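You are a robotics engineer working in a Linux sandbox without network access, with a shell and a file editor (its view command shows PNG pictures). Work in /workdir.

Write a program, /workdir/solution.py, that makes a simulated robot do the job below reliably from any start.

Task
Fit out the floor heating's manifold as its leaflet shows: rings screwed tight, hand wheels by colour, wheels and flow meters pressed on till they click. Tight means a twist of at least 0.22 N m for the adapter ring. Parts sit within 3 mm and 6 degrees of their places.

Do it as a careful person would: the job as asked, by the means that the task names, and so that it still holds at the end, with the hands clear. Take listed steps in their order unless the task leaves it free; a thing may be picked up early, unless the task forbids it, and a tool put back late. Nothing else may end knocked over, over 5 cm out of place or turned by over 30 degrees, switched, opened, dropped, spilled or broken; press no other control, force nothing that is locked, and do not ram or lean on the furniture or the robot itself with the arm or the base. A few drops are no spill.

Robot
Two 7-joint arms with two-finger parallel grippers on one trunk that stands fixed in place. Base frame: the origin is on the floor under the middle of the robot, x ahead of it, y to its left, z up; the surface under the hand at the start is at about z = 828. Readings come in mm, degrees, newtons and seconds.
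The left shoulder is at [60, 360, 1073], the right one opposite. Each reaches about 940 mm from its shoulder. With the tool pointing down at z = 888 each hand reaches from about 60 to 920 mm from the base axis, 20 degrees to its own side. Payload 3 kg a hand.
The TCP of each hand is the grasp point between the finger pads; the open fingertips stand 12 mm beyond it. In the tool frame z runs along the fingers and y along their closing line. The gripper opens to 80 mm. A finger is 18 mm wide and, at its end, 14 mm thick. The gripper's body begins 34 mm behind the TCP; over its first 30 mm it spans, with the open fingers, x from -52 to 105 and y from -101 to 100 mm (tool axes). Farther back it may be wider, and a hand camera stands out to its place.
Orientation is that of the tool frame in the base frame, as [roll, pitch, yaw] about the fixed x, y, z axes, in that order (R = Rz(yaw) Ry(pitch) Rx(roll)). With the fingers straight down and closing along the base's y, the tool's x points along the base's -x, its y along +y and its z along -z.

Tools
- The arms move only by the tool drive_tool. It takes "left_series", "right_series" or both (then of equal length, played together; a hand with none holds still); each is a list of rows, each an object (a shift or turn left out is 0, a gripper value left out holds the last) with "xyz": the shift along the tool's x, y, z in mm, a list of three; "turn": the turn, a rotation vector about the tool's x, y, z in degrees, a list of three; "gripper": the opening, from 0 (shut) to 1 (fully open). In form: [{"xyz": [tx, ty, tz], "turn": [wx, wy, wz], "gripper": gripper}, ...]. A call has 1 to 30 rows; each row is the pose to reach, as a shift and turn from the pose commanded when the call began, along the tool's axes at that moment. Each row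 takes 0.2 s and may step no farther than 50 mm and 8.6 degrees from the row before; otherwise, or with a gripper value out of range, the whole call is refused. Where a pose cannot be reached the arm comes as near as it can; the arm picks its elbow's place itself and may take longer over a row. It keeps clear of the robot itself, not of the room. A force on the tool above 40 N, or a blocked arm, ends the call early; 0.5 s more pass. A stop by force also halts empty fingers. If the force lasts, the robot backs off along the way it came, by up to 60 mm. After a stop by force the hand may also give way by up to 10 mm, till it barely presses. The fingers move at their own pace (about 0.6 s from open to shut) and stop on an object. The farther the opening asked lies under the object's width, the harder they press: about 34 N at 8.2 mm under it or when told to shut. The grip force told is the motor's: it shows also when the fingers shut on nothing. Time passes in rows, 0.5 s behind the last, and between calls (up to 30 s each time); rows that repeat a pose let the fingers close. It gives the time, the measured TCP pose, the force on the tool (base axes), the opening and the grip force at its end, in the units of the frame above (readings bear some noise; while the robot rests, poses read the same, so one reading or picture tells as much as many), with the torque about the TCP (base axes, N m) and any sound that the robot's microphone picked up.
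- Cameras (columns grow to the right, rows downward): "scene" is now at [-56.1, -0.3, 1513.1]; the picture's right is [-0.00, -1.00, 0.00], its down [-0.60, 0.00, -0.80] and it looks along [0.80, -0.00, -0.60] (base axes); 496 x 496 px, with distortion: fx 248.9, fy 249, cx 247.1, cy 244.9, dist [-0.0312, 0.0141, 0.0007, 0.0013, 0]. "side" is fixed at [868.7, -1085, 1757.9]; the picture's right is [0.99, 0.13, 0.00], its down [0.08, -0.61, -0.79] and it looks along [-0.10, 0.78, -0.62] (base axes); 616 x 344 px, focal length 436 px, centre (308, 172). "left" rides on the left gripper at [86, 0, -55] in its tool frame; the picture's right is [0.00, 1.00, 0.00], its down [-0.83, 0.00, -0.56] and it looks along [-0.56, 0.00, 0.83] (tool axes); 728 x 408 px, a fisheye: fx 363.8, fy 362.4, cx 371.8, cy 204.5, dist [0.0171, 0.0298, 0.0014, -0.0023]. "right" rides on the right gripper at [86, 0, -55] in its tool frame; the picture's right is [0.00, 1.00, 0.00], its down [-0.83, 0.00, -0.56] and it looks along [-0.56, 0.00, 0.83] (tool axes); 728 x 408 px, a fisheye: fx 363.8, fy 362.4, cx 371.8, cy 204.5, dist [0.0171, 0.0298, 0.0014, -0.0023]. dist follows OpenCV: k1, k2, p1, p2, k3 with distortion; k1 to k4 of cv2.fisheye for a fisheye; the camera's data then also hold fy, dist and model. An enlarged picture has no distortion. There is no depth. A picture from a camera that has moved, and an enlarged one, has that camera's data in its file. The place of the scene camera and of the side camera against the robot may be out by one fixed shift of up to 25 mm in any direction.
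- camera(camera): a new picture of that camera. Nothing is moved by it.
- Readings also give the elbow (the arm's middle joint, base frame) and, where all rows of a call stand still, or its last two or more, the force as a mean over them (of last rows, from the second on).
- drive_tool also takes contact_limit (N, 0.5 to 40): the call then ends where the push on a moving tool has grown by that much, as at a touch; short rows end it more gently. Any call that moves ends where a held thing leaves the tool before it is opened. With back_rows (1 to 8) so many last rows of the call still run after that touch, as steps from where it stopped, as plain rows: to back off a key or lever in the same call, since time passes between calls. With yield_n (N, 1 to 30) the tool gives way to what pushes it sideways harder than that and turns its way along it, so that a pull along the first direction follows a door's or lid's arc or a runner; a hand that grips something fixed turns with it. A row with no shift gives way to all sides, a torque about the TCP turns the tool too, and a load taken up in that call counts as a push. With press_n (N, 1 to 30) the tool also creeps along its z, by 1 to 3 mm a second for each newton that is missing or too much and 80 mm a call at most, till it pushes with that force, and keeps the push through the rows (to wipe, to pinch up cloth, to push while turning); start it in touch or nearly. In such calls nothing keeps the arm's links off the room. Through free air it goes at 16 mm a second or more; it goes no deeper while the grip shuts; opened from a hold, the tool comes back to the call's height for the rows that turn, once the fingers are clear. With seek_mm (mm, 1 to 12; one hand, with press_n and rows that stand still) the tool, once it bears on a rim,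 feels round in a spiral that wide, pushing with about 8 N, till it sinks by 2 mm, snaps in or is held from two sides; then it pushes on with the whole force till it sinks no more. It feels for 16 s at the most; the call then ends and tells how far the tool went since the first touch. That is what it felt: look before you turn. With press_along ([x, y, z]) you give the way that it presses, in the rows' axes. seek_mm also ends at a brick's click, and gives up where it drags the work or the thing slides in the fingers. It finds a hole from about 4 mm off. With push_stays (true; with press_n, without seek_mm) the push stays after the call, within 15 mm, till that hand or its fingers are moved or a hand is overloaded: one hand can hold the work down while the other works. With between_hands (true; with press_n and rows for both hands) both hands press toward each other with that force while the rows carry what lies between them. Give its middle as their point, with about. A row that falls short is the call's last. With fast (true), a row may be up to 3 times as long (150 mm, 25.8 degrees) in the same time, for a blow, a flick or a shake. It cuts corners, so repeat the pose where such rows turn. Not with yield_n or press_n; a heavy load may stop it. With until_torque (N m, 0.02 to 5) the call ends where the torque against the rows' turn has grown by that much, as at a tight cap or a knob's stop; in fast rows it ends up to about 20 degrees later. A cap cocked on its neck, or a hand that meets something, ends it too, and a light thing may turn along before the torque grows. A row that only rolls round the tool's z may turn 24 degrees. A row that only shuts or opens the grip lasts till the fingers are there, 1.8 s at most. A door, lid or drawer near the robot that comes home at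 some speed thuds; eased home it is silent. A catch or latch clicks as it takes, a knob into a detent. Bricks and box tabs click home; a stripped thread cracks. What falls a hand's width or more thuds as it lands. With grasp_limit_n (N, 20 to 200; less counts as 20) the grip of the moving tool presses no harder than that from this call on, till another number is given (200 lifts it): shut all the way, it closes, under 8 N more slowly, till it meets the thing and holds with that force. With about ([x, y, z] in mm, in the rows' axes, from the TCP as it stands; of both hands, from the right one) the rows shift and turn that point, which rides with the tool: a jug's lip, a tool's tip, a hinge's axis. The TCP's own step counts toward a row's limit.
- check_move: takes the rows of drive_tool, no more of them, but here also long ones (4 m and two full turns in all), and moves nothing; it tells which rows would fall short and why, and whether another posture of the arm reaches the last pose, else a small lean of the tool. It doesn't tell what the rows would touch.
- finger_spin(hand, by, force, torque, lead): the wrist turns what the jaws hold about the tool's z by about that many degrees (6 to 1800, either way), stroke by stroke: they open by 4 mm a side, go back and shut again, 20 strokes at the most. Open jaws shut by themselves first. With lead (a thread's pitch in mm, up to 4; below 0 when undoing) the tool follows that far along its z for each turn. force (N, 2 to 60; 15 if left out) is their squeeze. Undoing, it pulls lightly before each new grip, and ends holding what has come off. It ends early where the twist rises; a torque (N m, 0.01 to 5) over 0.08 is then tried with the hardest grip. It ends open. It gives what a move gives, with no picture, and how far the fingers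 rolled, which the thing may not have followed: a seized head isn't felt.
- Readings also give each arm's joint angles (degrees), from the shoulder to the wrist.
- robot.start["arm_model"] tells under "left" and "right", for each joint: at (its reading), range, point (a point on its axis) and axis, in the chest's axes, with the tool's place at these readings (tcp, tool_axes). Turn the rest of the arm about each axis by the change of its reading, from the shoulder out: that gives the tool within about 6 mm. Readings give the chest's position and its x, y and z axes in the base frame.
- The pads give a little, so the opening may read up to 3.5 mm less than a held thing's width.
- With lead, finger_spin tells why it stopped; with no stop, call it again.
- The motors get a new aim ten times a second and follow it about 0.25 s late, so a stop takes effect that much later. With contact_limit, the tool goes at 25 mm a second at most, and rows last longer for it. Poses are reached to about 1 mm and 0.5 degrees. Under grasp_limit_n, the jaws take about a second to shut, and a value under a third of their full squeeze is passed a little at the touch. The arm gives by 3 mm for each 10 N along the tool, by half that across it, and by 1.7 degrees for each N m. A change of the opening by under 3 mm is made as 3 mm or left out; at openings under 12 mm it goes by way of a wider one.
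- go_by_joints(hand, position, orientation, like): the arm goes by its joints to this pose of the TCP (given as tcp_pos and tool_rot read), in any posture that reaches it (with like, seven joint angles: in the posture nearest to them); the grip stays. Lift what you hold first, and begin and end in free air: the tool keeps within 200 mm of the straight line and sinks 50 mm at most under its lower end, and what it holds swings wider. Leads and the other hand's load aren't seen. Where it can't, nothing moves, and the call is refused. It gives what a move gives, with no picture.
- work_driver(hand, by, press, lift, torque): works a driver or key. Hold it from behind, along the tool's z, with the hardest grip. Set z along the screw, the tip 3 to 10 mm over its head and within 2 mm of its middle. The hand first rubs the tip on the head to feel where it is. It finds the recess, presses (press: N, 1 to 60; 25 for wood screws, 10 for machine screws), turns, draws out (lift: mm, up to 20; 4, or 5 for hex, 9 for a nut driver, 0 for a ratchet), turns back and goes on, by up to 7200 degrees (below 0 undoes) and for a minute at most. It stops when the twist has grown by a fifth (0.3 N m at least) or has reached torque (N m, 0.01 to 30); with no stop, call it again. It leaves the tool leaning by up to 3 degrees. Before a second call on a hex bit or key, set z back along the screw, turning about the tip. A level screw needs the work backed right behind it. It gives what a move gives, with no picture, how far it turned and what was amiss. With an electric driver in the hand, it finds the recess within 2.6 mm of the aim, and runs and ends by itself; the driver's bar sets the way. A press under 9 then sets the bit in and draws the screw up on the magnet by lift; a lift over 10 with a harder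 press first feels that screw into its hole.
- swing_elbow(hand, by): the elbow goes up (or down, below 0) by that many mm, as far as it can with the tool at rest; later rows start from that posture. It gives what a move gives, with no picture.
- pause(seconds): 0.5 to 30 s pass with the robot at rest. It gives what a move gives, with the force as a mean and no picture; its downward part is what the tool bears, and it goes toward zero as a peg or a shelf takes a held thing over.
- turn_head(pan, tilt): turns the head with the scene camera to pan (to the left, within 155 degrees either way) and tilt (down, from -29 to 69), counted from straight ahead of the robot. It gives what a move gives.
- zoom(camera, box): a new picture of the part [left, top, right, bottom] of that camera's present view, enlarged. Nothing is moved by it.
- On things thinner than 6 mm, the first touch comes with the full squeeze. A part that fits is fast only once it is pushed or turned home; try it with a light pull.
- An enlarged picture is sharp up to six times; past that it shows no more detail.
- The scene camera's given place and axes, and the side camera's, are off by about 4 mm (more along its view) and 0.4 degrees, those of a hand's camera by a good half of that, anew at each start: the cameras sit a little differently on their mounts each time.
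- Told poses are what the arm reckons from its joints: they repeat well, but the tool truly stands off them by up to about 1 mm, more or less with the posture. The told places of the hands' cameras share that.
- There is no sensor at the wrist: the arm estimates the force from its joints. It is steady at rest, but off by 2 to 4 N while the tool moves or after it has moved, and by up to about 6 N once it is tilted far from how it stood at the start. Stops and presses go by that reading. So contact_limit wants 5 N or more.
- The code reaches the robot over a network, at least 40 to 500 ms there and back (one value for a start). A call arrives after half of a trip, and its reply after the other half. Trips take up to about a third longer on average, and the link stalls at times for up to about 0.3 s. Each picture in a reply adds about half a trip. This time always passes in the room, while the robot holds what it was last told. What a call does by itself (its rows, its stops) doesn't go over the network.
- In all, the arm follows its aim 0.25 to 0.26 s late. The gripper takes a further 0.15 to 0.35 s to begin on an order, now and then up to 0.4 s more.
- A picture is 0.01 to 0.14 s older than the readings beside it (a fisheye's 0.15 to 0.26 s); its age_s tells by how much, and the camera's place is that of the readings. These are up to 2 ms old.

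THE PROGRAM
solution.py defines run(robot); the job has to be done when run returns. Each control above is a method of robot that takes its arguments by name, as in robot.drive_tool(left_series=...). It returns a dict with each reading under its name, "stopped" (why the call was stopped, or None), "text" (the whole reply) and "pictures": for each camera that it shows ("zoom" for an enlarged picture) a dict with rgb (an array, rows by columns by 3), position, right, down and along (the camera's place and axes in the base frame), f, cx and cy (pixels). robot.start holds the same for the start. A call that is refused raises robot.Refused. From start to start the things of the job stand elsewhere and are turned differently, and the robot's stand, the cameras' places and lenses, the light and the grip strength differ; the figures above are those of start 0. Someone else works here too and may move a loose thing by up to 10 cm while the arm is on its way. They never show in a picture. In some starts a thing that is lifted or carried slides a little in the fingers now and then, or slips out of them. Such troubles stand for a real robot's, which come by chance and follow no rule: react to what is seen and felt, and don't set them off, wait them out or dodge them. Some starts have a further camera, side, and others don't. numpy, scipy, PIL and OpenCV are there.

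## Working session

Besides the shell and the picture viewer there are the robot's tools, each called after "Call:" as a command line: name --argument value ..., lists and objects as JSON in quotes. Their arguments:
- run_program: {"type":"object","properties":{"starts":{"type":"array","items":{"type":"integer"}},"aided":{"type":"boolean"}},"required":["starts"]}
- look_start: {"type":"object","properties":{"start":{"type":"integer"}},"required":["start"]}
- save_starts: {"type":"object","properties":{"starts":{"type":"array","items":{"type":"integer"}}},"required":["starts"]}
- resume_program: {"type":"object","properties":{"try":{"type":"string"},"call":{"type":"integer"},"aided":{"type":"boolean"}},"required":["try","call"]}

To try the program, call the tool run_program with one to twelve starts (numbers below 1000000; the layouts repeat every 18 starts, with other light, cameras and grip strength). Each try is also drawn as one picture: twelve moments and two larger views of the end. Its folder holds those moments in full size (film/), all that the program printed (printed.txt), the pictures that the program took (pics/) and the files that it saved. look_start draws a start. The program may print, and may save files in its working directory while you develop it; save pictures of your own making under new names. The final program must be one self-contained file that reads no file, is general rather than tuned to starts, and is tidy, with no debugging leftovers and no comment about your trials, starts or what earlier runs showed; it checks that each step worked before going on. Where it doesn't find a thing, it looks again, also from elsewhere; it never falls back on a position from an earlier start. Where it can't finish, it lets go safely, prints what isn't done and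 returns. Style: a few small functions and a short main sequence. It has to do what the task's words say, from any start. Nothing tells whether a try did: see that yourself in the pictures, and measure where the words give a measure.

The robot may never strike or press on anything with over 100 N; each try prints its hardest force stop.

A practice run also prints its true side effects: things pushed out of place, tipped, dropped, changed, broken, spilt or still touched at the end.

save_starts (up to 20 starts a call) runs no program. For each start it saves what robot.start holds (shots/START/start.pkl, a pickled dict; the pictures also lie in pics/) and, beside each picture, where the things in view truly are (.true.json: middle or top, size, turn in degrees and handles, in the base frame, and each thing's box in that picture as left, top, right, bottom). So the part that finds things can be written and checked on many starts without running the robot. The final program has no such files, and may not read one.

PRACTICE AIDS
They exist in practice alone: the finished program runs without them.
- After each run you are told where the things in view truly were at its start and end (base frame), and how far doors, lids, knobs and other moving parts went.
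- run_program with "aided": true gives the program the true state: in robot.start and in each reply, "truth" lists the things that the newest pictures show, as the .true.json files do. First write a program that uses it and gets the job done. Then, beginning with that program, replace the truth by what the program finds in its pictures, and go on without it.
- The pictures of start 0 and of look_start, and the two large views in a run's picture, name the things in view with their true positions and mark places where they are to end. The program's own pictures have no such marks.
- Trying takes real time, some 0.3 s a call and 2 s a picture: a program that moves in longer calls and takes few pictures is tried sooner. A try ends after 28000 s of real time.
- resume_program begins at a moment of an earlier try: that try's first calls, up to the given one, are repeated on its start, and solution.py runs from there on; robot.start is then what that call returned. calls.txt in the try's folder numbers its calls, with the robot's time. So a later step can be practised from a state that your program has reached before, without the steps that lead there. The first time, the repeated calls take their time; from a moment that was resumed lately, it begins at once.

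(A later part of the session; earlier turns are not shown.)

```bash
cd /workdir && ls && cat opt.json && wc -l src/*.py
```

```text
S.py
__pycache__
build.py
casts.pkl
chk.py
clean.py
collars.pkl
cstat.py
data
dev.py
e1.py
e10.py
e11.py
e12.py
e13.py
e2.py
e3.py
e4.py
e5.py
e6.py
e7.py
e8.py
e9.py
ed.py
exp.py
final_045.py
final_048.py
fix.pkl
fix2.pkl
held.pkl
held_all.pkl
held_res0.pkl
held_res1.pkl
kin.py
lg.py
lint.py
log.py
lying_all.pkl
mont.py
mot.py
o1.txt
o17a.txt
o17b.txt
o2.txt
o33a.txt
o33b.txt
o71a.txt
o71b.txt
obs.pkl
opt.json
p231.pkl
pics
plane.py
res_insert.pkl
res_meter.pkl
res_ring.pkl
res_wheel.pkl
runs
sel.py
shots
solution.py
src
src_bak_035
src_bak_037
src_bak_039
src_bak_042
src_bak_044
src_bak_045
src_bak_048
start0
step.py
t1.py
t10.py
t11.py
t12.py
t13.py
t14.py
t15.py
t16.py
t17.py
t18.py
t19.py
t2.py
t20.py
t21.py
t22.py
t23.py
t24.py
t25.py
t26.py
t27.py
t28.py
t29.py
t3.py
t30.py
t31.py
t32.py
t33.py
t34.py
t35.py
t36.py
t37.py
t38.py
t39.py
t4.py
t40.py
t41.py
t42.py
t43.py
t44.py
t45.py
t46.py
t47.py
t48.py
t49.py
t5.py
t50.py
t51.py
t52.py
t53.py
t54.py
t55.py
t6.py
t60.py
t61.py
t62.py
t63.py
t64.py
t65.py
t66.py
t67.py
t68.py
t69.py
t7.py
t70.py
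t71.py
t72.py
t73.py
t74.py
t75.py
t76.py
t77.py
t78.py
t79.py
t8.py
t80.py
t81.py
t82.py
t83.py
t84.py
t85.py
t86.py
t87.py
t9.py
tab.py
top.py
trays.pkl
viz.py
whites.pkl
{"spots":[6,18,22]}
  266 src/1_base.py
  274 src/2_vision.py
  129 src/3_find.py
  251 src/4_arm.py
  298 src/5_plan.py
  463 src/6_job.py
 1681 total
```

```bash
cd /workdir && cat src/1_base.py src/2_*.py
```

```text
"""Fit out a floor heating manifold: valve inserts, adapter rings, hand wheels, flow meters.

Lengths are in mm, angles in degrees, places in the robot's base frame.
"""
import itertools
from contextlib import suppress
from dataclasses import dataclass, replace
from functools import lru_cache

import cv2
import numpy as np
from scipy.spatial.transform import Rotation

X, Y, UP = np.eye(3)
FLAT = np.array([1.0, 1.0, 0.0])
COUNTER = 828.0
LEAD = 1.5  # of the rings' thread


class Trouble(Exception):
    """A step did not work out."""


def unit(v):
    return v / (np.linalg.norm(v, axis=-1, keepdims=True) + 1e-12)


def grid(*spans):
    return np.array(list(itertools.product(*(np.linspace(*span) for span in spans))))


def turn(axis, degrees):
    x, y, z = axis
    cross = np.array([[0, -z, y], [z, 0, -x], [-y, x, 0]])
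    angle = np.radians(degrees)
    return np.eye(3) + np.sin(angle) * cross + (1 - np.cos(angle)) * cross @ cross


def rotation(vector):
    return Rotation.from_rotvec(vector, degrees=True).as_matrix()


def rotation_vector(matrix):
    return Rotation.from_matrix(matrix).as_rotvec(degrees=True)


def swing(a, b):
    """The rotation vector of the shortest turn from direction a to direction b."""
    axis = np.cross(a, b)
    sine = np.linalg.norm(axis)
    return (axis / sine if sine > 1e-9 else X) * np.degrees(np.arctan2(sine, a @ b))


def bearing(v):
    return np.degrees(np.arctan2(v[1], v[0]))


def tilt_of(direction):
    return np.degrees(np.arccos(np.clip(direction[2], -1, 1)))


def tool_axes(heading, lean=0.0):
    """Fingers down, tips leaning along the heading; the camera is on the side it comes from."""
    return turn(UP, heading) @ np.diag([-1.0, 1.0, -1.0]) @ turn(Y, -lean)


@dataclass(eq=False)
class Pose:
    """A place and axes: of a hand's TCP, or of a thing's middle on the counter (x away, y left)."""
    origin: np.ndarray
    axes: np.ndarray
    score: float = 0.0

    def place(self, *local):
        return self.origin + self.axes @ np.array(local, float)

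    def local(self, point):
        return (point - self.origin) @ self.axes

    def moved(self, matrix, shift):
        return replace(self, origin=matrix @ self.origin + shift, axes=matrix @ self.axes)

    def shifted(self, shift):
        return replace(self, origin=self.origin + shift)

    @property
    def lean(self):
        return tilt_of(-self.axes[:, 2])

    @property
    def heading(self):
        return bearing(-self.axes[:, 0])

    def resembles(self, other):
        return (np.linalg.norm(self.origin - other.origin) < 12
                and np.linalg.norm(rotation_vector(self.axes.T @ other.axes)) < 18)


# ------------------------------------------------------------------------------- the things

@dataclass(frozen=True)
class Shape:
    """A round thing.

    Bands are (from, to, radius, radius, colour), lines drawn on it (height, radius), and the
    bore is (height, radius, colour). Seals are the heights of black O-rings that tell its ends
    apart. Tilts are those at which it can rest. Grips are the heights down to which the
    fingertips may reach. It slides in by `depth`, and then rests `proud` above its seat.
    """
    name: str
    colour: str
    bands: tuple
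    lines: tuple = ()
    bore: tuple = (0, 0, None)
    seals: tuple = ()
    tilts: tuple = (0,)
    grips: tuple = ()
    depth: float = 0.0
    proud: float = 0.0
    clicks: bool = False
    doubt: float = 1.15  # a lower likeness than this is taken for something else

    @property
    def height(self):
        return self.bands[-1][1]

    @property
    def radius(self):
        return max(max(band[2:4]) for band in self.bands)

    def colours(self, tilt):
        """The bands' colours. One that mirrors looks like the floor as long as it stands."""
        mirrored = self.colour if tilt > 20 else None
        return np.array([mirrored if colour == "mirror" else colour
                         for *_, colour in self.bands], object)

    def heart(self, tilt):
        """The height of the middle of its main colour."""
        return np.mean([band[:2] for band, colour in zip(self.bands, self.colours(tilt))
                        if colour == self.colour])

    def sag(self, tilt):
        """How far it reaches below its foot at a tilt."""
        sine, cosine = np.sin(np.radians(tilt)), np.cos(np.radians(tilt))
        return max(b[2 + end] * sine - b[end] * cosine for b in self.bands for end in (0, 1))

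    def radius_at(self, h):
        heights = [v for band in self.bands for v in (band[0], band[1] - 1e-6)]
        return np.interp(h, heights, [r for band in self.bands for r in band[2:4]], -1, -1)


INSERT = Shape("valve insert", "steel",
               ((0, 1.6, 6.6, 7.8, "mirror"), (1.6, 20, 7.8, 7.8, "mirror"),
                (20, 23, 11.8, 11.8, "steel"), (23, 36, 7.7, 7.7, "steel"),
                (36, 41, 1.5, 1.5, "steel")),
               lines=((5.2, 7.9), (7, 7.9), (12.2, 7.9), (14, 7.9)), seals=(6.1, 13.1),
               tilts=(0, 78.7), grips=(26,), depth=20, doubt=0.85)
RING = Shape("adapter ring", "black", ((0, 16, 17.6, 17.6, "black"),), lines=((0, 13.7),),
             bore=(16, 8.5, None), tilts=(0, 180, 90), grips=(3, 10), depth=10, proud=4)
METER = Shape("flow meter", "red",
              ((0, 15, 6.3, 6.3, "brass"), (15, 29, 12.1, 12.1, "red"), (29, 62.5, 7.9, 7.9, None)),
              lines=((5.9, 6.4), (7.1, 6.4), (36, 7.9), (42, 7.9), (48, 7.9), (54, 7.9)),
              tilts=(0, 97.4), grips=(32, 18), depth=14, clicks=True, proud=1.5, doubt=0.87)
WHEELS = {colour: Shape(colour + " hand wheel", colour,
                        ((0, 35, 21.6, 20.2, colour), (35, 40, 20.2, 18.2, colour)), ((0, 18.2),),
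                        tilts=(0, 180, 92.3), grips=(17,), depth=8, clicks=True, proud=1.2)
          for colour in ("red", "yellow", "green", "blue")}
SPIGOT = Shape("spigot", None, ((0, 16, 12.5, 12.5, "brass"),), bore=(16, 8.25, "bore"))
SOCKET = Shape("socket", None, ((0, 16, 12.3, 12.3, "brass"),), ((16, 8.4),), (13.8, 6.95, "bore"))
BAR_END = Shape("end of a bar", None, ((0, 18, 16.5, 16.5, None), (18, 33, 12, 12, None)))


@dataclass(eq=False)
class Part:
    """A round thing at a place: the middle of its lower end and the direction to its upper."""
    shape: Shape
    foot: np.ndarray
    axis: np.ndarray
    score: float = 0.0

    def at(self, height):
        return self.foot + height * self.axis

    @property
    def middle(self):
        return self.at(self.shape.height / 2)

    @property
    def tilt(self):
        return tilt_of(self.axis)

    def moved(self, matrix, shift):
        return replace(self, foot=matrix @ self.foot + shift, axis=matrix @ self.axis)

    def seen_from(self, pose):
        return self.moved(pose.axes.T, -pose.origin @ pose.axes)

    def carried_by(self, pose):
        return self.moved(pose.axes, pose.origin)


@dataclass(eq=False)
class Tray(Pose):
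    name: str = ""
    HALF, FLOOR, RIM = np.array([99.0, 130.0]), 4.0, 12.5
    CUPS = {"green tray": [(48.3, y, 11.5, 18) for y in (96, 32, -32, -96)],
            "white tray": [(x, y, 10.3, 16) for x, y in
                           ((49.5, -45), (-20.4, -45), (19.6, -98), (-55.3, -98))]}
    REPEATS = ()

    def holds(self, point):
        return bool(np.all(abs(self.local(point)[:2]) < self.HALF))

    def cups(self):
        return [Part(Shape("cup", None, ((0, top, r, r, None),)), self.place(x, y, 0), UP)
                for x, y, r, top in self.CUPS[self.name]]

    def corners(self, inset=0.0):
        x, y = self.HALF - inset
        return [self.place(a * x, b * y, self.RIM) for a, b in ((1, 1), (1, -1), (-1, -1), (-1, 1))]

    def marks(self, eye):
        corners, edges, spots = self.corners(), [], []
        for a, b in zip(corners, np.roll(corners, -1, 0)):
            out = np.cross(UP, unit(b - a))
            line = np.linspace(a, b, 40)[3:-3]
            if (eye - a) @ out > 0.35 * (eye - a) @ UP:
                line = line - 3.5 * out - (self.RIM - 2) * UP
            edges += [[*point, *unit(b - a)] for point in line]
            spots += [[*point + off * out, weight / 28] for point in line[2::5] for off, weight in
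                      ((-45, 0.3), (-12, 0.3), (-2.5, 0.4), (2.5, -0.6), (9, -0.4))]
        return Marks(np.array(edges), {self.name: np.array(spots)})


@dataclass(eq=False)
class Manifold(Pose):
    """Stations count from left to right; `fitted` lists (shape, station) of what is on it."""
    fitted: tuple = ()
    name = "manifold"
    ACROSS = (93.0, 31.0, -31.0, -93.0)
    BACK, FRONT = 42.0, -36.2
    BARS = ((FRONT, 31.0), (BACK, 43.0))  # how far back and how high their middles are
    REPEATS = (-62.0, 62.0)  # shifted sideways by these, it looks much the same

    def seat(self, shape, station):
        """A part as it sits when it is home."""
        x, z = {SPIGOT: (self.BACK, 64), INSERT: (self.BACK, 60), RING: (self.BACK, 72),
                SOCKET: (self.FRONT, 48), METER: (self.FRONT, 49)}.get(shape, (self.BACK, 79))
        return Part(shape, self.place(x, self.ACROSS[station], z), UP)

    def parts(self):
        own = itertools.product((SPIGOT, SOCKET), range(4))
        return [self.seat(shape, station) for shape, station in (*own, *self.fitted)]

    def ends(self):
        return [Part(BAR_END, self.place(x, side * 130, z), side * self.axes[:, 1])
                for x, z in self.BARS for side in (-1, 1)]

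    def marks(self, eye):
        marks = marks_of(self.parts(), eye)
        bars = np.array([[*self.place(x, sign * y, z), weight / 20]
                         for x, z in ((self.FRONT, 46), (self.BACK, 59)) for sign in (-1, 1)
                         for y, weight in ((62, 0.5), (114, 1), (142, -1), (165, -1))])
        marks.spots["brass"] = np.vstack([marks.spots.get("brass", bars[:0]), bars])
        return marks


# ----------------------------------------------------------------------------------- seeing

COLOURS = {  # hue, its tolerance, range of saturation, range of brightness
    "red": (1, 11, 0.6, 2, 0.07, 2), "yellow": (52, 9, 0.58, 2, 0.25, 2),
    "green": (124, 22, 0.45, 2, 0.12, 2), "blue": (223, 25, 0.5, 2, 0.07, 2),
    "brass": (38, 15, 0.62, 2, 0.1, 2), "bore": (0, 999, -1, 2, -1, 0.1),
    "black": (0, 999, -1, 0.24, -1, 0.26), "steel": (0, 999, -1, 0.32, 0.2, 2),
    "wood": (24, 9, 0.38, 0.76, 0.1, 2), "pad": (0, 999, -1, 2, -1, 0.26),
    "green tray": (140, 30, 0.25, 2, -1, 2), "white tray": (0, 999, -1, 0.28, 0.3, 2)}
WHITE = (1.025, 1.0, 0.965)  # in the slightly warm light for which those colours are meant


def blur(image, sigma):
    return cv2.GaussianBlur(image, (0, 0), sigma) if sigma else image


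def above(value, limit, softness):
    return np.clip(0.5 + (value - limit) / softness, 0, 1)


def tint_of(picture):
    """A picture's colour cast, from the things in it that are bright and nearly colourless."""
    rgb = View(picture).rgb.reshape(-1, 3)
    low, high = rgb.min(1), rgb.max(1)
    pale = rgb[(low > 0.65 * high) & (high > 0.5) & (high < 0.97)]
    return np.median(pale / pale[:, 1:2], 0) / WHITE if len(pale) > 1000 else np.ones(3)


class View:
    """A hand camera's picture.

    `fix` is a shift of the camera along its own axes, `tint` its colour cast.
    """

    def __init__(self, picture, fix=(0, 0, 0), tint=(1, 1, 1)):
        self.picture = picture
        self.axes = np.array([picture[key] for key in ("right", "down", "along")], float)
        self.eye = picture["position"] + fix @ self.axes
        self.rgb = np.minimum(picture["rgb"] / np.multiply(tint, 255), 1).astype(np.float32)
        self.free = np.ones(self.rgb.shape[:2], np.float32)
        self.maps = {("rgb", 0): self.rgb, ("free", 0): self.free}

    def hide(self, corners):
        """Disregard what lies behind a solid with these corners."""
        cv2.fillConvexPoly(self.free, cv2.convexHull(self.pixels(corners).astype(np.int32)), 0)

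    def pixels(self, points):
        picture = self.picture
        x, y, z = np.moveaxis((points - self.eye) @ self.axes.T, -1, 0)
        k, r = picture["dist"], np.sqrt(x * x + y * y) + 1e-9
        t = np.arctan2(r, z)
        s = t * t
        gain = t * (1 + s * (k[0] + s * (k[1] + s * (k[2] + s * k[3])))) / r
        return np.stack([picture["cx"] + picture["f"] * gain * x,
                         picture["cy"] + picture["fy"] * gain * y], -1)

    def shows(self, points, margin=3):
        uv = self.pixels(points)
        return np.all((uv > margin) & (uv < np.array(self.rgb.shape[1::-1]) - margin), -1)

    def map(self, name, sigma=0):
        """How much each pixel has of a colour, or of "edges" or "stripes"."""
        if (name, sigma) not in self.maps:
            self.maps[name, sigma] = (blur(self.map(name), sigma) if sigma else
                                      self.colour(name) if name in COLOURS else
                                      getattr(self, name)())
        return self.maps[name, sigma]

    def colour(self, name):
        hue, spread, pale, vivid, dark, bright = COLOURS[name]
        h, s, v = cv2.split(cv2.cvtColor(blur(self.rgb, 1.0), cv2.COLOR_RGB2HSV))
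        s = s * v / (v + 0.02)
        return (above(spread, abs((h - hue + 180) % 360 - 180), 6) * above(s, pale, 0.14)
                * above(vivid, s, 0.14) * above(v, dark, 0.08) * above(bright, v, 0.08) * self.free)

    def stripes(self):
        """Where there is a thin dark line on a lighter ground."""
        grey = blur(self.rgb.mean(2), 0.7)
        ground = cv2.morphologyEx(grey, cv2.MORPH_CLOSE, np.ones((7, 7)))
        return above((ground - grey) / (ground + 0.05), 0.22, 0.25) * self.free

    def edges(self):
        """The strength of edges, as vectors at twice the angle across them."""
        smooth = blur(self.rgb, 0.9)
        gx, gy = (cv2.Sobel(smooth, -1, *order, scale=0.125) for order in ((1, 0), (0, 1)))
        xx, yy, xy = (gx * gx).sum(2), (gy * gy).sum(2), (gx * gy).sum(2)
        faint = 0.002 + 0.03 * blur(smooth.mean(2), 4)
        energy = np.sqrt((xx + yy + faint ** 2) * (blur(xx + yy, 2.5) + faint ** 2))
        return np.dstack([xx - yy, 2 * xy]) * (self.free / energy)[..., None]

    def sample(self, name, points, sigma=0):
        """The map's values at a grid (rows, columns, 3) of points."""
        uv = self.pixels(points).astype(np.float32)
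        return cv2.remap(self.map(name, sigma), uv, None, cv2.INTER_LINEAR)


@dataclass
class Marks:
    """What a thing should look like.

    Edges are rows of point and tangent; spots are, for each colour, rows of point and weight.
    """
    edges: np.ndarray
    spots: dict


def cross_axes(axis, towards):
    side = np.cross(axis, towards)
    side = unit(side if side @ side > 1e-6 else np.cross(axis, X + 0.1 * Y))
    return side, np.cross(side, axis)


def cast(part, starts, directions, steps, shrink=0.0):
    """At which height rays first enter a part, whether they do, and where."""
    points = starts[:, None] + steps[:, None] * directions[:, None] - part.foot
    h = points @ part.axis
    r = np.sqrt(np.maximum((points * points).sum(2) - h * h, 0))
    within = r < part.shape.radius_at(h) - shrink
    first = np.arange(len(h)), within.argmax(1)
    return h[first], within.any(1), points[first] + part.foot


def unhidden(points, eye, parts, reach=60):
    """Which points no part hides from the eye."""
    rays, free = unit(eye - points), np.ones(len(points), bool)
    for part in parts:
        near = free & (np.linalg.norm(np.cross(rays, part.middle - points), axis=1)
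                       < np.hypot(part.shape.height / 2, part.shape.radius))
        free[near] = ~cast(part, points[near], rays[near], np.arange(0.8, reach, 1.5), 0.15)[1]
    return free


def outline(part, eye):
    """Points and tangents of those edges of a part that can be seen from the eye."""
    shape, points, tangents = part.shape, [], []
    side, front = cross_axes(part.axis, eye - part.middle)
    circles = {(band[end], band[2 + end]) for band in shape.bands for end in (0, 1)}
    for h, r in [shape.bore[:2], *circles, *shape.lines]:
        angles = np.linspace(0, 2 * np.pi, int(2.6 * r), endpoint=False)[:, None]
        points += [part.at(h) + r * (np.cos(angles) * front + np.sin(angles) * side)]
        tangents += [np.cos(angles) * side - np.sin(angles) * front]
    for (low, high, r0, r1, _), sign in itertools.product(shape.bands, (-1, 1)):
        cosine = min(r0 / max((eye - part.middle) @ front, 1e-6), 1)
        out = cosine * front + sign * np.sqrt(1 - cosine ** 2) * side
        a, b = part.at(low) + r0 * out, part.at(high) + r1 * out
        count = int(np.linalg.norm(np.cross(unit(a - eye), b - a)) / 2.2)
        points += [a + (np.arange(count)[:, None] + 0.5) / max(count, 1) * (b - a)]
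        tangents += [np.tile(unit(b - a), (count, 1))]
    bore, points, tangents = len(points[0]), np.vstack(points), np.vstack(tangents)
    seen = unhidden(points, eye, [part])
    seen[:bore] = (eye - part.at(shape.height)) @ part.axis > 0
    return np.column_stack([points, tangents])[seen]


def seal_spots(part, eye):
    """Points on the O-rings of a part (weight > 0) and beside them (< 0)."""
    front = cross_axes(part.axis, eye - part.middle)[1]
    return np.array([[*part.at(h + off) + part.shape.radius_at(h) * turn(part.axis, angle) @ front,
                      weight / 14] for h in part.shape.seals for angle in range(-45, 46, 15)
                     for off, weight in ((0, 1), (-3.2, -0.5), (3.2, -0.5))])


def colour_spots(part, eye):
    """Points that should show a colour (weight > 0) or should not show the main one (< 0)."""
    shape, gaze = part.shape, unit(part.middle - eye)
    side, along = cross_axes(gaze, part.axis)
    step, reach = max(shape.radius / 5, 2), np.hypot(shape.height / 2, shape.radius)
    u, v = np.meshgrid(*(np.arange(-(size // step) - 3, size // step + 4) * step
                         for size in (shape.radius, reach)))
    plane = part.middle + u.reshape(-1, 1) * side + v.reshape(-1, 1) * along
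    h, hit, points = cast(part, plane, unit(plane - eye), np.arange(-reach, reach, 1.2))
    colours = shape.colours(part.tilt)[np.searchsorted([band[1] for band in shape.bands[:-1]], h)]
    rays, mouth = plane - eye, part.at(shape.bore[0]) - eye
    off = rays * (mouth @ part.axis / (rays @ part.axis + 1e-9))[:, None] - mouth
    if mouth @ part.axis < 0:
        colours[np.linalg.norm(off, axis=1) < shape.bore[1]] = shape.bore[2]
    points, spots = np.where(hit[:, None], points, plane), {}
    for colour in set(colours[hit]) - {None}:
        own = hit & (colours == colour)
        weights = own / np.sqrt(own.sum() * np.sum(hit & colours.astype(bool)))
        if colour == shape.colour:
            grown = cv2.dilate(own.reshape(u.shape).astype(np.uint8), np.ones((5, 5)))
            halo = (grown.ravel() > 0) & ~hit
            weights = weights - halo / max(halo.sum(), 1)
        spots[colour] = np.column_stack([points, weights])[weights != 0]
    if shape.seals and part.tilt > 20:
        spots["stripes"] = seal_spots(part, eye)
    return spots


def marks_of(parts, eye, screens=()):
    """The marks of some parts, without those that they or the screens hide from each other."""
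    edges, spots = [], {}
    for part in parts:
        others = [other for other in (*parts, *screens) if other is not part]
        rows = outline(part, eye)
        edges.append(rows[unhidden(rows[:, :3], eye, others, 90)])
        for colour, rows in colour_spots(part, eye).items():
            spots.setdefault(colour, []).append(rows[unhidden(rows[:, :3], eye, others, 90)])
    spots = {colour: np.vstack(rows) for colour, rows in spots.items()}
    total = sum(np.maximum(rows[:, 3], 0).sum() for rows in spots.values())
    return Marks(np.vstack(edges), {colour: rows * [1, 1, 1, 1 / max(total, 0.3)]
                                    for colour, rows in spots.items() if len(rows)})


def colour_likeness(view, spots, matrices, shifts, sigma):
    return sum(view.sample(colour, rows[:, :3] @ matrices + shifts[:, None], sigma) @ rows[:, 3]
               for colour, rows in spots.items())


def likeness(view, marks, matrices, shifts, sigma=0, colour_share=1.0):
    """How well the picture agrees with the marks, for each of many small moves of them."""
    shown = view.shows(marks.edges[:, :3])
    if shown.sum() < 12:
        return np.zeros(len(shifts))
    points, tangents = np.hsplit(marks.edges[shown], 2)
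    dx, dy = unit(view.pixels(points + 0.1 * tangents) - view.pixels(points)).T
    wanted = np.column_stack([dy * dy - dx * dx, -2 * dx * dy]) / len(shown)
    matrices = matrices.transpose(0, 2, 1)
    edges = view.sample("edges", points @ matrices + shifts[:, None], sigma)
    colours = colour_likeness(view, marks.spots, matrices, shifts, sigma)
    return np.einsum("ijk,jk->i", edges, wanted) + colour_share * colours


def fit(view, marks, pivot, slides, turns=(), finest=0.15, stiffness=0.0):
    """Search, coarse to fine, the move of the marks that suits the picture best.

    Slides are vectors as long as the search is wide; turns likewise are rotation vectors about
    the pivot. Returns the move as matrix and shift, and its score.
    """
    slides, turns = np.reshape(slides, (-1, 3)), np.reshape(turns, (-1, 3))
    count, widest = len(slides) + len(turns), np.linalg.norm(slides, axis=1).max()
    half = 3 if count < 4 else 2
    offsets = grid(*[(-1, 1, 2 * half + 1)] * count)
    scale = view.picture["f"] / np.linalg.norm(pivot - view.eye)
    best, span = np.zeros(count), 1.0
    while True:
        tries, step = best + span * offsets, span * widest / half
        matrices = rotation(tries[:, len(slides):] @ turns)
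        shifts = pivot - matrices @ pivot + tries[:, :len(slides)] @ slides
        sigma = min((0, 1, 2, 4, 8), key=lambda s: abs(s - 0.4 * step * scale))
        scores = likeness(view, marks, matrices, shifts, sigma, min(step / 1.5, 1))
        k = np.argmax(scores - stiffness * (tries ** 2).sum(1))
        if step < finest:
            return matrices[k], shifts[k], likeness(view, marks, matrices[[k]], shifts[[k]])[0]
        best, span = tries[k], span * (0.4 if half == 3 else 0.5)


def fit_part(view, part, slides, turns=(), screens=(), plain=False, **options):
    marks = Marks(outline(part, view.eye), {}) if plain else marks_of([part], view.eye, screens)
    matrix, shift, score = fit(view, marks, part.middle, slides, turns, **options)
    return replace(part.moved(matrix, shift), score=score)


def scan(view, marks, pivot, reach, step, yaws=(0,), most=1):
    """The level moves, within reach, at which the colours of the marks suit best."""
    gx, gy = np.meshgrid(*(np.arange(-size, size + 1, step) for size in reach))
    offsets = gx.reshape(-1, 1) * X + gy.reshape(-1, 1) * Y
    every = {colour: 1 + len(rows) // 140 for colour, rows in marks.spots.items()}
    spots = {colour: rows[::every[colour]] * [1, 1, 1, every[colour]]
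             for colour, rows in marks.spots.items()}
    sigma = 2 if step * view.picture["f"] > 4 * np.linalg.norm(pivot - view.eye) else 1
    matrices = [turn(UP, yaw) for yaw in yaws]
    scores = np.array([colour_likeness(view, spots, m.T, offsets + pivot - m @ pivot, sigma)
                       for m in matrices])
    best = scores.max(0).reshape(gx.shape).astype(np.float32)
    peaks = np.flatnonzero((best == cv2.dilate(best, np.ones((7, 7)))) & (best > 0.15))
    moves = []
    for k in peaks[np.argsort(-best.ravel()[peaks])][:most]:
        matrix = matrices[scores[:, k].argmax()]
        moves.append((matrix, offsets[k] + pivot - matrix @ pivot))
    return moves
```

```bash
cd /workdir && cat src/3_find.py src/4_arm.py
```

```text
def refit_stand(view, stand, span=6.0):
    marks = stand.marks(view.eye)
    matrix, shift, score = fit(view, marks, stand.origin, [span * X, span * Y], [span * UP / 2.4])
    return replace(stand.moved(matrix, shift), score=score)


def likeliest(things):
    return max(things, key=lambda thing: thing.score)


def find_stand(view, guess, reach):
    """Look for the manifold or a tray within reach of a guess."""
    moves = scan(view, guess.marks(view.eye), guess.origin, reach, 6, np.arange(-24, 25, 4), 3)
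    best = likeliest([refit_stand(view, guess, 9),
                      *(refit_stand(view, guess.moved(*move), 9) for move in moves)])
    alike = [refit_stand(view, best.shifted(y * best.axes[:, 1]), 9) for y in guess.REPEATS]
    return refit_stand(view, likeliest([best, *alike]), 3)


def resting(shape, view, point, tilt, heading, floor_at):
    """The part at rest whose heart is seen where the point is."""
    axis = turn(UP, heading) @ turn(Y, tilt) @ UP
    heart = point
    for _ in range(2):
        z = floor_at(heart) + shape.sag(tilt) + shape.heart(tilt) * axis[2]
        heart = view.eye + (point - view.eye) * (z - view.eye[2]) / (point - view.eye)[2]
    return Part(shape, heart - shape.heart(tilt) * axis, axis)


def refit_part(view, part, span=4.0, screens=(), finest=0.15):
    turns = [] if abs(part.axis[2]) > 0.9 else [2.5 * span * UP]
    return fit_part(view, part, [span * X, span * Y], turns, screens, finest=finest)


def refit_held(view, part, closing):
    """A part between the jaws, by its edges. It has slid along only if that suits much better."""
    still, *slid = (fit_part(view, replace(part, foot=part.at(h)), [1.5 * part.axis], plain=True)
                    for h in (0, -12, -9, -6, -4, 4, 7))
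    if likeliest(slid).score > still.score + 0.12:
        part = likeliest(slid)
    ray = unit(part.middle - view.eye)
    return fit_part(view, part, [2.5 * ray, 4 * np.cross(closing, ray)], [7 * closing],
                    plain=True, stiffness=0.15)


def recognise(view, shape, point, floor_at, screens, tilts):
    """The way of resting in which a part at this point of the picture suits it best."""
    best, slender = None, shape.height > 3 * shape.radius
    for tilt in tilts:
        lying = 0 < tilt < 180
        if lying and best and best.score > shape.doubt + 0.5:
            break
        guesses = [resting(shape, view, point, tilt, heading, floor_at)
                   for heading in (range(0, 360, 24) if lying else (0,))]
        rough = [fit_part(view, guess, [9 * X, 9 * Y], screens=screens, finest=1.5)
                 for guess in guesses]
        for guess in sorted(rough, key=lambda part: -part.score)[:3 if slender else None]:
            part = refit_part(view, guess, 6, screens, 1)
            heart = part.at(shape.heart(tilt))
            part = resting(shape, view, heart, tilt, bearing(part.axis), floor_at)
            part = refit_part(view, part, 2, screens)
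            if best is None or part.score > best.score + 0.15 * (tilt not in shape.tilts):
                best = part
    return best


def glimpses(view, shape, centre, reach):
    """Points within reach of a centre at which the colours suggest a part, the likeliest first."""
    guess = Part(shape, centre, UP)
    moves = scan(view, marks_of([guess], view.eye), centre, reach, 4, most=20)
    return [guess.at(shape.heart(0)) + shift for _, shift in moves]


def pad_marks(hand, width):
    """The black pads on the grey fingers, as the hand's camera sees them."""
    edges, spots = [], []
    for sign in (-1, 1):
        def at(outward, along):
            return hand.place(9, sign * (width / 2 + outward), along)

        for a, b in ((at(1, 9.3), at(8, 9.3)), (at(9.05, 8), at(9.05, -5)),
                     (at(14.2, 8), at(14.2, -5)), (at(7.5, -6.5), at(0.3, -13.6))):
            edges += [[*point, *unit(b - a)] for point in np.linspace(a, b, 12)]
        spots += [[*at(outward, along), weight / 12] for along in (-3, 2, 7)
                  for outward, weight in ((2, 1), (7, 1), (11.6, -2))]
    return Marks(np.array(edges), {"pad": np.array(spots)})


def camera_fix(picture, hand, width):
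    """How far a hand's camera is off its told place, by its view of the pads; and the likeness."""
    view, fits = View(picture), []
    ray = unit(hand.origin - view.eye)
    axes = np.array([*cross_axes(ray, hand.axes[:, 2]), ray])
    for start in grid((-3, 3, 2), (-3, 3, 2), (-4, 4, 2)) @ axes:
        _, shift, score = fit(view, pad_marks(hand.shifted(start), width), hand.origin, 4 * axes,
                              finest=0.04)
        fits.append((-view.axes @ (start + shift), score))
    return max(fits, key=lambda found: found[1])


def wood_ends(view, start, direction, length):
    """How far the bare counter is seen to go on from a point."""
    points = start + np.arange(length)[:, None] * direction
    other = (view.sample("wood", points[None])[0] < 0.4) & view.shows(points)
    solid = np.convolve(other, np.ones(10), "valid") > 9.5
    return solid.argmax() if solid.any() else length


def find_leaflet(view, tray):
    """The nearest corner of the foot of the leaflet's easel, which stands left of a tray."""
    rows, side = np.arange(-40, 41, 10), Tray.HALF[1] + 4
    gaps = [side + wood_ends(view, tray.place(x, side, 0), tray.axes[:, 1], 150) for x in rows]
    slope = np.clip(np.median(np.subtract(gaps[4:], gaps[:-4])) / 40, -0.25, 0.25)
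    edge = Pose(tray.place(0, np.median(gaps), 0), turn(UP, np.degrees(slope)) @ tray.axes)
    line = np.array([edge.place(x, 8, 0) for x in range(-165, 165)])
    hidden = 1 - view.sample("free", line[None])[0]
    other = 0.5 - view.sample("wood", line[None])[0] - 0.5 * hidden
    fits = np.convolve(other, np.r_[[-3] * 12, [1] * 192, [-3] * 12], "valid")
    return replace(edge, origin=line[fits.argmax() + 12] - 8 * edge.axes[:, 1])


def label_colours(view, manifold):
    """Each station's colour: the one nearest in hue to its label on the back bar."""
    labels = np.array([[manifold.place(Manifold.BACK - 16, across + y, 48.5) for y in range(-15, 16)]
                       for across in Manifold.ACROSS])
    rgb = np.median(view.sample("rgb", labels), 1)
    return [max(WHEELS, key=lambda colour: np.cos(np.radians(hue - COLOURS[colour][0])))
            for hue in cv2.cvtColor(rgb[None], cv2.COLOR_RGB2HSV)[0, :, 0]]


# --------------------------------------------------------------------------------- the arms

class Chain:
    """An arm's joints, to foresee what it reaches and where its wrist will be."""

    def __init__(self, start, side):
        model = start["arm_model"][side]
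        chest = Pose(np.array(start["chest position"]), np.array(start["chest axes"]).T)
        self.rest = np.array(model["at"])
        self.points = np.array([chest.place(*point) for point in model["point"]])
        self.axes = unit(np.array(model["axis"]) @ chest.axes.T)
        orientation = Rotation.from_matrix(chest.axes @ np.array(model["tool_axes"]).T)
        self.tool = Pose(chest.place(*model["tcp"]), orientation.as_matrix())
        self.low, self.high = np.array(model["range"]).T + [[6], [-6]]
        self.low[3] = 39  # the elbow is never stretched out
        self.shoulder = self.points[1]

    def posture(self, joints):
        """The tool's pose, and a point and the direction of each joint's axis."""
        matrix, shift, points, axes = np.eye(3), np.zeros(3), [], []
        for point, axis, angle in zip(self.points, self.axes, joints - self.rest):
            points.append(matrix @ point + shift)
            axes.append(matrix @ axis)
            matrix = matrix @ turn(axis, angle)
            shift = points[-1] - matrix @ point
        return self.tool.moved(matrix, shift), np.array(points), np.array(axes)

    def solve(self, goal, joints):
        """Joint angles near the given ones that put the tool at a pose, or None."""
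        def step_for(jacobian, error):
            return jacobian.T @ np.linalg.solve(jacobian @ jacobian.T + 1e-3 * np.eye(6), error)

        for _ in range(25):
            tool, points, axes = self.posture(joints)
            error = np.r_[(goal.origin - tool.origin) / 300,
                          np.radians(rotation_vector(goal.axes @ tool.axes.T))]
            if np.linalg.norm(error) < 3e-3:
                return joints
            error *= min(1, 0.4 / np.linalg.norm(error))
            jacobian = np.vstack([np.cross(axes, tool.origin - points).T / 300, axes.T])
            step = step_for(jacobian, error)
            jacobian[:, np.where(step < 0, joints <= self.low, joints >= self.high)] = 0
            joints = np.clip(joints + np.degrees(step_for(jacobian, error)), self.low, self.high)
        return None

    def track(self, poses, joints):
        """The joint angles at each of a row of poses, or None if one is out of reach."""
        track = []
        for pose in poses:
            joints = self.solve(pose, joints)
            if joints is None:
                return None
            track.append(joints)
        return track

    def leg(self, start, goal, joints, stride=1):
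        """Poses and joint angles from start to goal, rolling whichever way the wrist allows."""
        for long_way in (False, True):
            poses = between(start, goal, 40 * stride, 7.5 * stride, long_way)
            track = self.track(poses, joints)
            if track:
                return poses, track
        return None

    def wrist(self, joints):
        """Balls (x, y, z, radius) that cover the wrist and the forearm."""
        _, points, axes = self.posture(joints)
        back = unit(points[3] - points[4])
        centres = [points[4], points[4] + 70 * axes[5], points[4] + 70 * axes[5] + 90 * back,
                   points[4] + 200 * back]
        return np.column_stack([centres, [66, 66, 60, 72]])


def between(start, goal, step, angle, long_way=False):
    """Poses along the straight way from start to goal; the hand may roll the long way round."""
    tip = swing(UP, start.axes.T @ goal.axes[:, 2])
    roll = rotation_vector(rotation(-tip) @ start.axes.T @ goal.axes)[2]
    roll -= np.copysign(360, roll) * long_way
    shift = goal.origin - start.origin
    count = 1 + int(max(np.linalg.norm(shift) / step, (np.linalg.norm(tip) + abs(roll)) / angle))
    return [Pose(start.origin + t * shift, start.axes @ rotation(t * tip) @ turn(UP, t * roll))
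            for t in np.arange(1, count + 1) / count]


class Arm:
    """One arm with its gripper and camera. What it holds is kept in the tool's frame."""
    OPEN, HOLD = 80.0, 34.0

    def __init__(self, robot, side):
        self.robot, self.side, self.chain = robot, side, Chain(robot.start, side)
        self.fix, self.tint = np.zeros(3), np.ones(3)
        self.held, self.grasp, self.clicked = None, None, False
        self.attempts_left = 0  # before the held part is better laid down and taken anew
        self.aim, self.misses = None, []  # the pose last chosen, and those that led to trouble
        self.note(robot.start)
        outward = np.sign(self.chain.shoulder[1])
        self.park = Pose(np.array([430, 420 * outward, 1130.0]), tool_axes(0))
        self.park_joints = self.chain.leg(self.chain.tool, self.park, self.chain.rest)[1][-1]

    def note(self, reply):
        def reading(name):
            return np.array(reply[f"{self.side}_{name}"], float)

        axes = Rotation.from_euler("xyz", reading("tool_rot"), degrees=True).as_matrix()
        self.pose, self.joints = Pose(reading("tcp_pos"), axes), reading("joint angles")
        self.force, self.width = reading("force"), float(reading("width"))
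        self.gripping = reading("grip_force") > 8
        self.clicked |= "snap" in reply["text"]
        if self.held and self.width < 5:
            name, self.held = self.held.shape.name, None
            raise Trouble(f"the {name} has slipped out of the fingers")
        return reply

    def call(self, control, **arguments):
        try:
            return self.note(control(**arguments))
        except self.robot.Refused as refusal:
            raise Trouble(f"the robot refused a move: {refusal}") from None

    def drive(self, rows, **options):
        return self.call(self.robot.drive_tool, **{self.side + "_series": rows}, **options)

    def rows(self, poses, width=None):
        grip = {} if width is None else {"gripper": min(width / self.OPEN, 1)}
        return [{"xyz": self.pose.local(pose.origin).tolist(), **grip,
                 "turn": rotation_vector(self.pose.axes.T @ pose.axes).tolist()} for pose in poses]

    def follow(self, poses, width=None):
        """Go through the poses in free air, and come to rest at the last."""
        poses = [*poses, poses[-1]]
        for first in range(0, len(poses), 20):
            piece = poses[first:first + 20]
            stopped = self.drive(self.rows(piece, width))["stopped"]
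            if stopped or np.linalg.norm(self.pose.origin - piece[-1].origin) > 10:
                raise Trouble(f"the {self.side} hand did not get there: {stopped}")

    def go(self, goal, width=None):
        self.follow(between(self.pose, goal, 40, 7.5), width)

    def go_exactly(self, goal, width=None):
        for _ in range(3):
            self.go(goal, width)
            if np.linalg.norm(self.pose.origin - goal.origin) < 0.4:
                break

    def go_by_joints(self, goal, like):
        angles = Rotation.from_matrix(goal.axes).as_euler("xyz", degrees=True)
        self.call(self.robot.go_by_joints, hand=self.side, position=goal.origin.tolist(),
                  orientation=angles.tolist(), like=like.tolist())

    def bend_elbow(self):
        """A straight elbow might fold the wrong way, so bend it by its joints."""
        if self.joints[3] < self.chain.low[3] - 5:
            inward = unit((self.chain.shoulder - self.pose.origin) * FLAT)
            goal = self.pose.shifted(40 * inward + 20 * UP)
            like = self.chain.solve(goal, np.clip(self.joints, self.chain.low, self.chain.high))
            if like is not None:
                self.go_by_joints(goal, like)

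    def feel_to(self, goal, limit=6):
        """Go slowly; tell whether something was touched on the way."""
        rows = self.rows(between(self.pose, goal, 10, 7.5)[:30])
        return bool(self.drive(rows, contact_limit=limit)["stopped"])

    def come_down(self, goal, height, width=None):
        """Lower the open fingers to a pose, the last stretch of the way by feel."""
        self.go_exactly(goal.shifted(height * UP), width)
        if self.feel_to(goal):
            raise Trouble(f"something is in the way of the {self.side} fingers")
        self.go_exactly(goal)

    def feel_in(self, goal, leeway):
        """Lower the held part till it bears, feeling for the opening if it meets the rim."""
        def short():
            return self.pose.origin[2] - goal.origin[2] > leeway

        touched = self.feel_to(goal.shifted(-7 * UP))
        for seeking in ({}, {"seek_mm": 4}):
            if touched and short():
                self.drive([{"xyz": [0, 0, 0]}] * 5, press_n=10, **seeking,
                           press_along=(-self.pose.axes[2]).tolist())
        if not touched or short():
            raise Trouble(f"the {self.held.shape.name} does not find its seat")

    def press_home(self):
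        """Push the held part down, harder and harder, till it clicks; then ease off."""
        aim = self.pose.origin[2]
        while not self.clicked and self.pose.origin[2] - aim < 32:
            if self.shift(-2.5 * UP)["stopped"]:
                aim = self.pose.origin[2]
                break
            aim -= 2.5
        self.shift((self.pose.origin[2] - aim) * UP)
        if not self.clicked:
            raise Trouble(f"the {self.held.shape.name} does not click")

    def let_go(self, width=None):
        self.shift(0.5 * UP)
        self.release(width or self.grasp.opening)
        self.go(self.pose.shifted(HOVER * UP))

    def get_clear(self):
        """After a mishap: note where it was, and lift the hand from whatever it is at."""
        if self.aim:
            self.misses.append(self.aim)
        self.aim = None
        if self.gripping and not self.held and self.width > 5:
            self.set_jaws(self.width + 10)
        if self.pose.origin[2] < 985:
            self.go(self.pose.shifted(min(HOVER, 990 - self.pose.origin[2]) * UP))

    def shift(self, shift):
        """Move the aim of the hand, which under a load is not where the hand is."""
        return self.drive(self.rows(between(self.pose, self.pose.shifted(shift), 4, 7.5)))

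    def circling(self, degrees, step, sink=0.0):
        """Rows that turn the hand clockwise about the upright through its TCP, and lower it."""
        down, shares = -self.pose.axes[2], np.linspace(0, 1, int(abs(degrees) / step) + 2)[1:]
        return [{"xyz": (t * sink * down).tolist(), "turn": (t * degrees * down).tolist()}
                for t in (*shares, 1)]

    def regrip(self, heading, width, force):
        """Open the jaws, turn the hand to a heading and shut them again."""
        rows = self.circling(self.pose.heading - heading, 23)
        self.drive([{"gripper": width / self.OPEN}, *rows, {**rows[-1], "gripper": 0}],
                   grasp_limit_n=force, fast=True)

    def set_jaws(self, width, force=HOLD):
        return self.drive([{"gripper": min(width / self.OPEN, 1)}] * 2, grasp_limit_n=force)

    def release(self, width):
        self.held = None
        self.set_jaws(width)

    def look(self):
        view = View(self.robot.camera(camera=self.side)["pictures"][self.side], self.fix, self.tint)
        for sign, outline_ in itertools.product((-1, 1), (PAD, FINGER)):
            view.hide(np.array([self.pose.place(x, sign * (self.width / 2 + y), z)
                                for x in (-9.5, 9.5) for y, z in outline_]))
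        return view

    def check_load(self, view):
        """See how the part sits in the fingers."""
        taken = self.grasp.held.carried_by(self.pose)
        self.held = refit_held(view, taken, self.pose.axes[:, 1]).seen_from(self.pose)

    @property
    def load(self):
        return replace(self.grasp, held=self.held)
```

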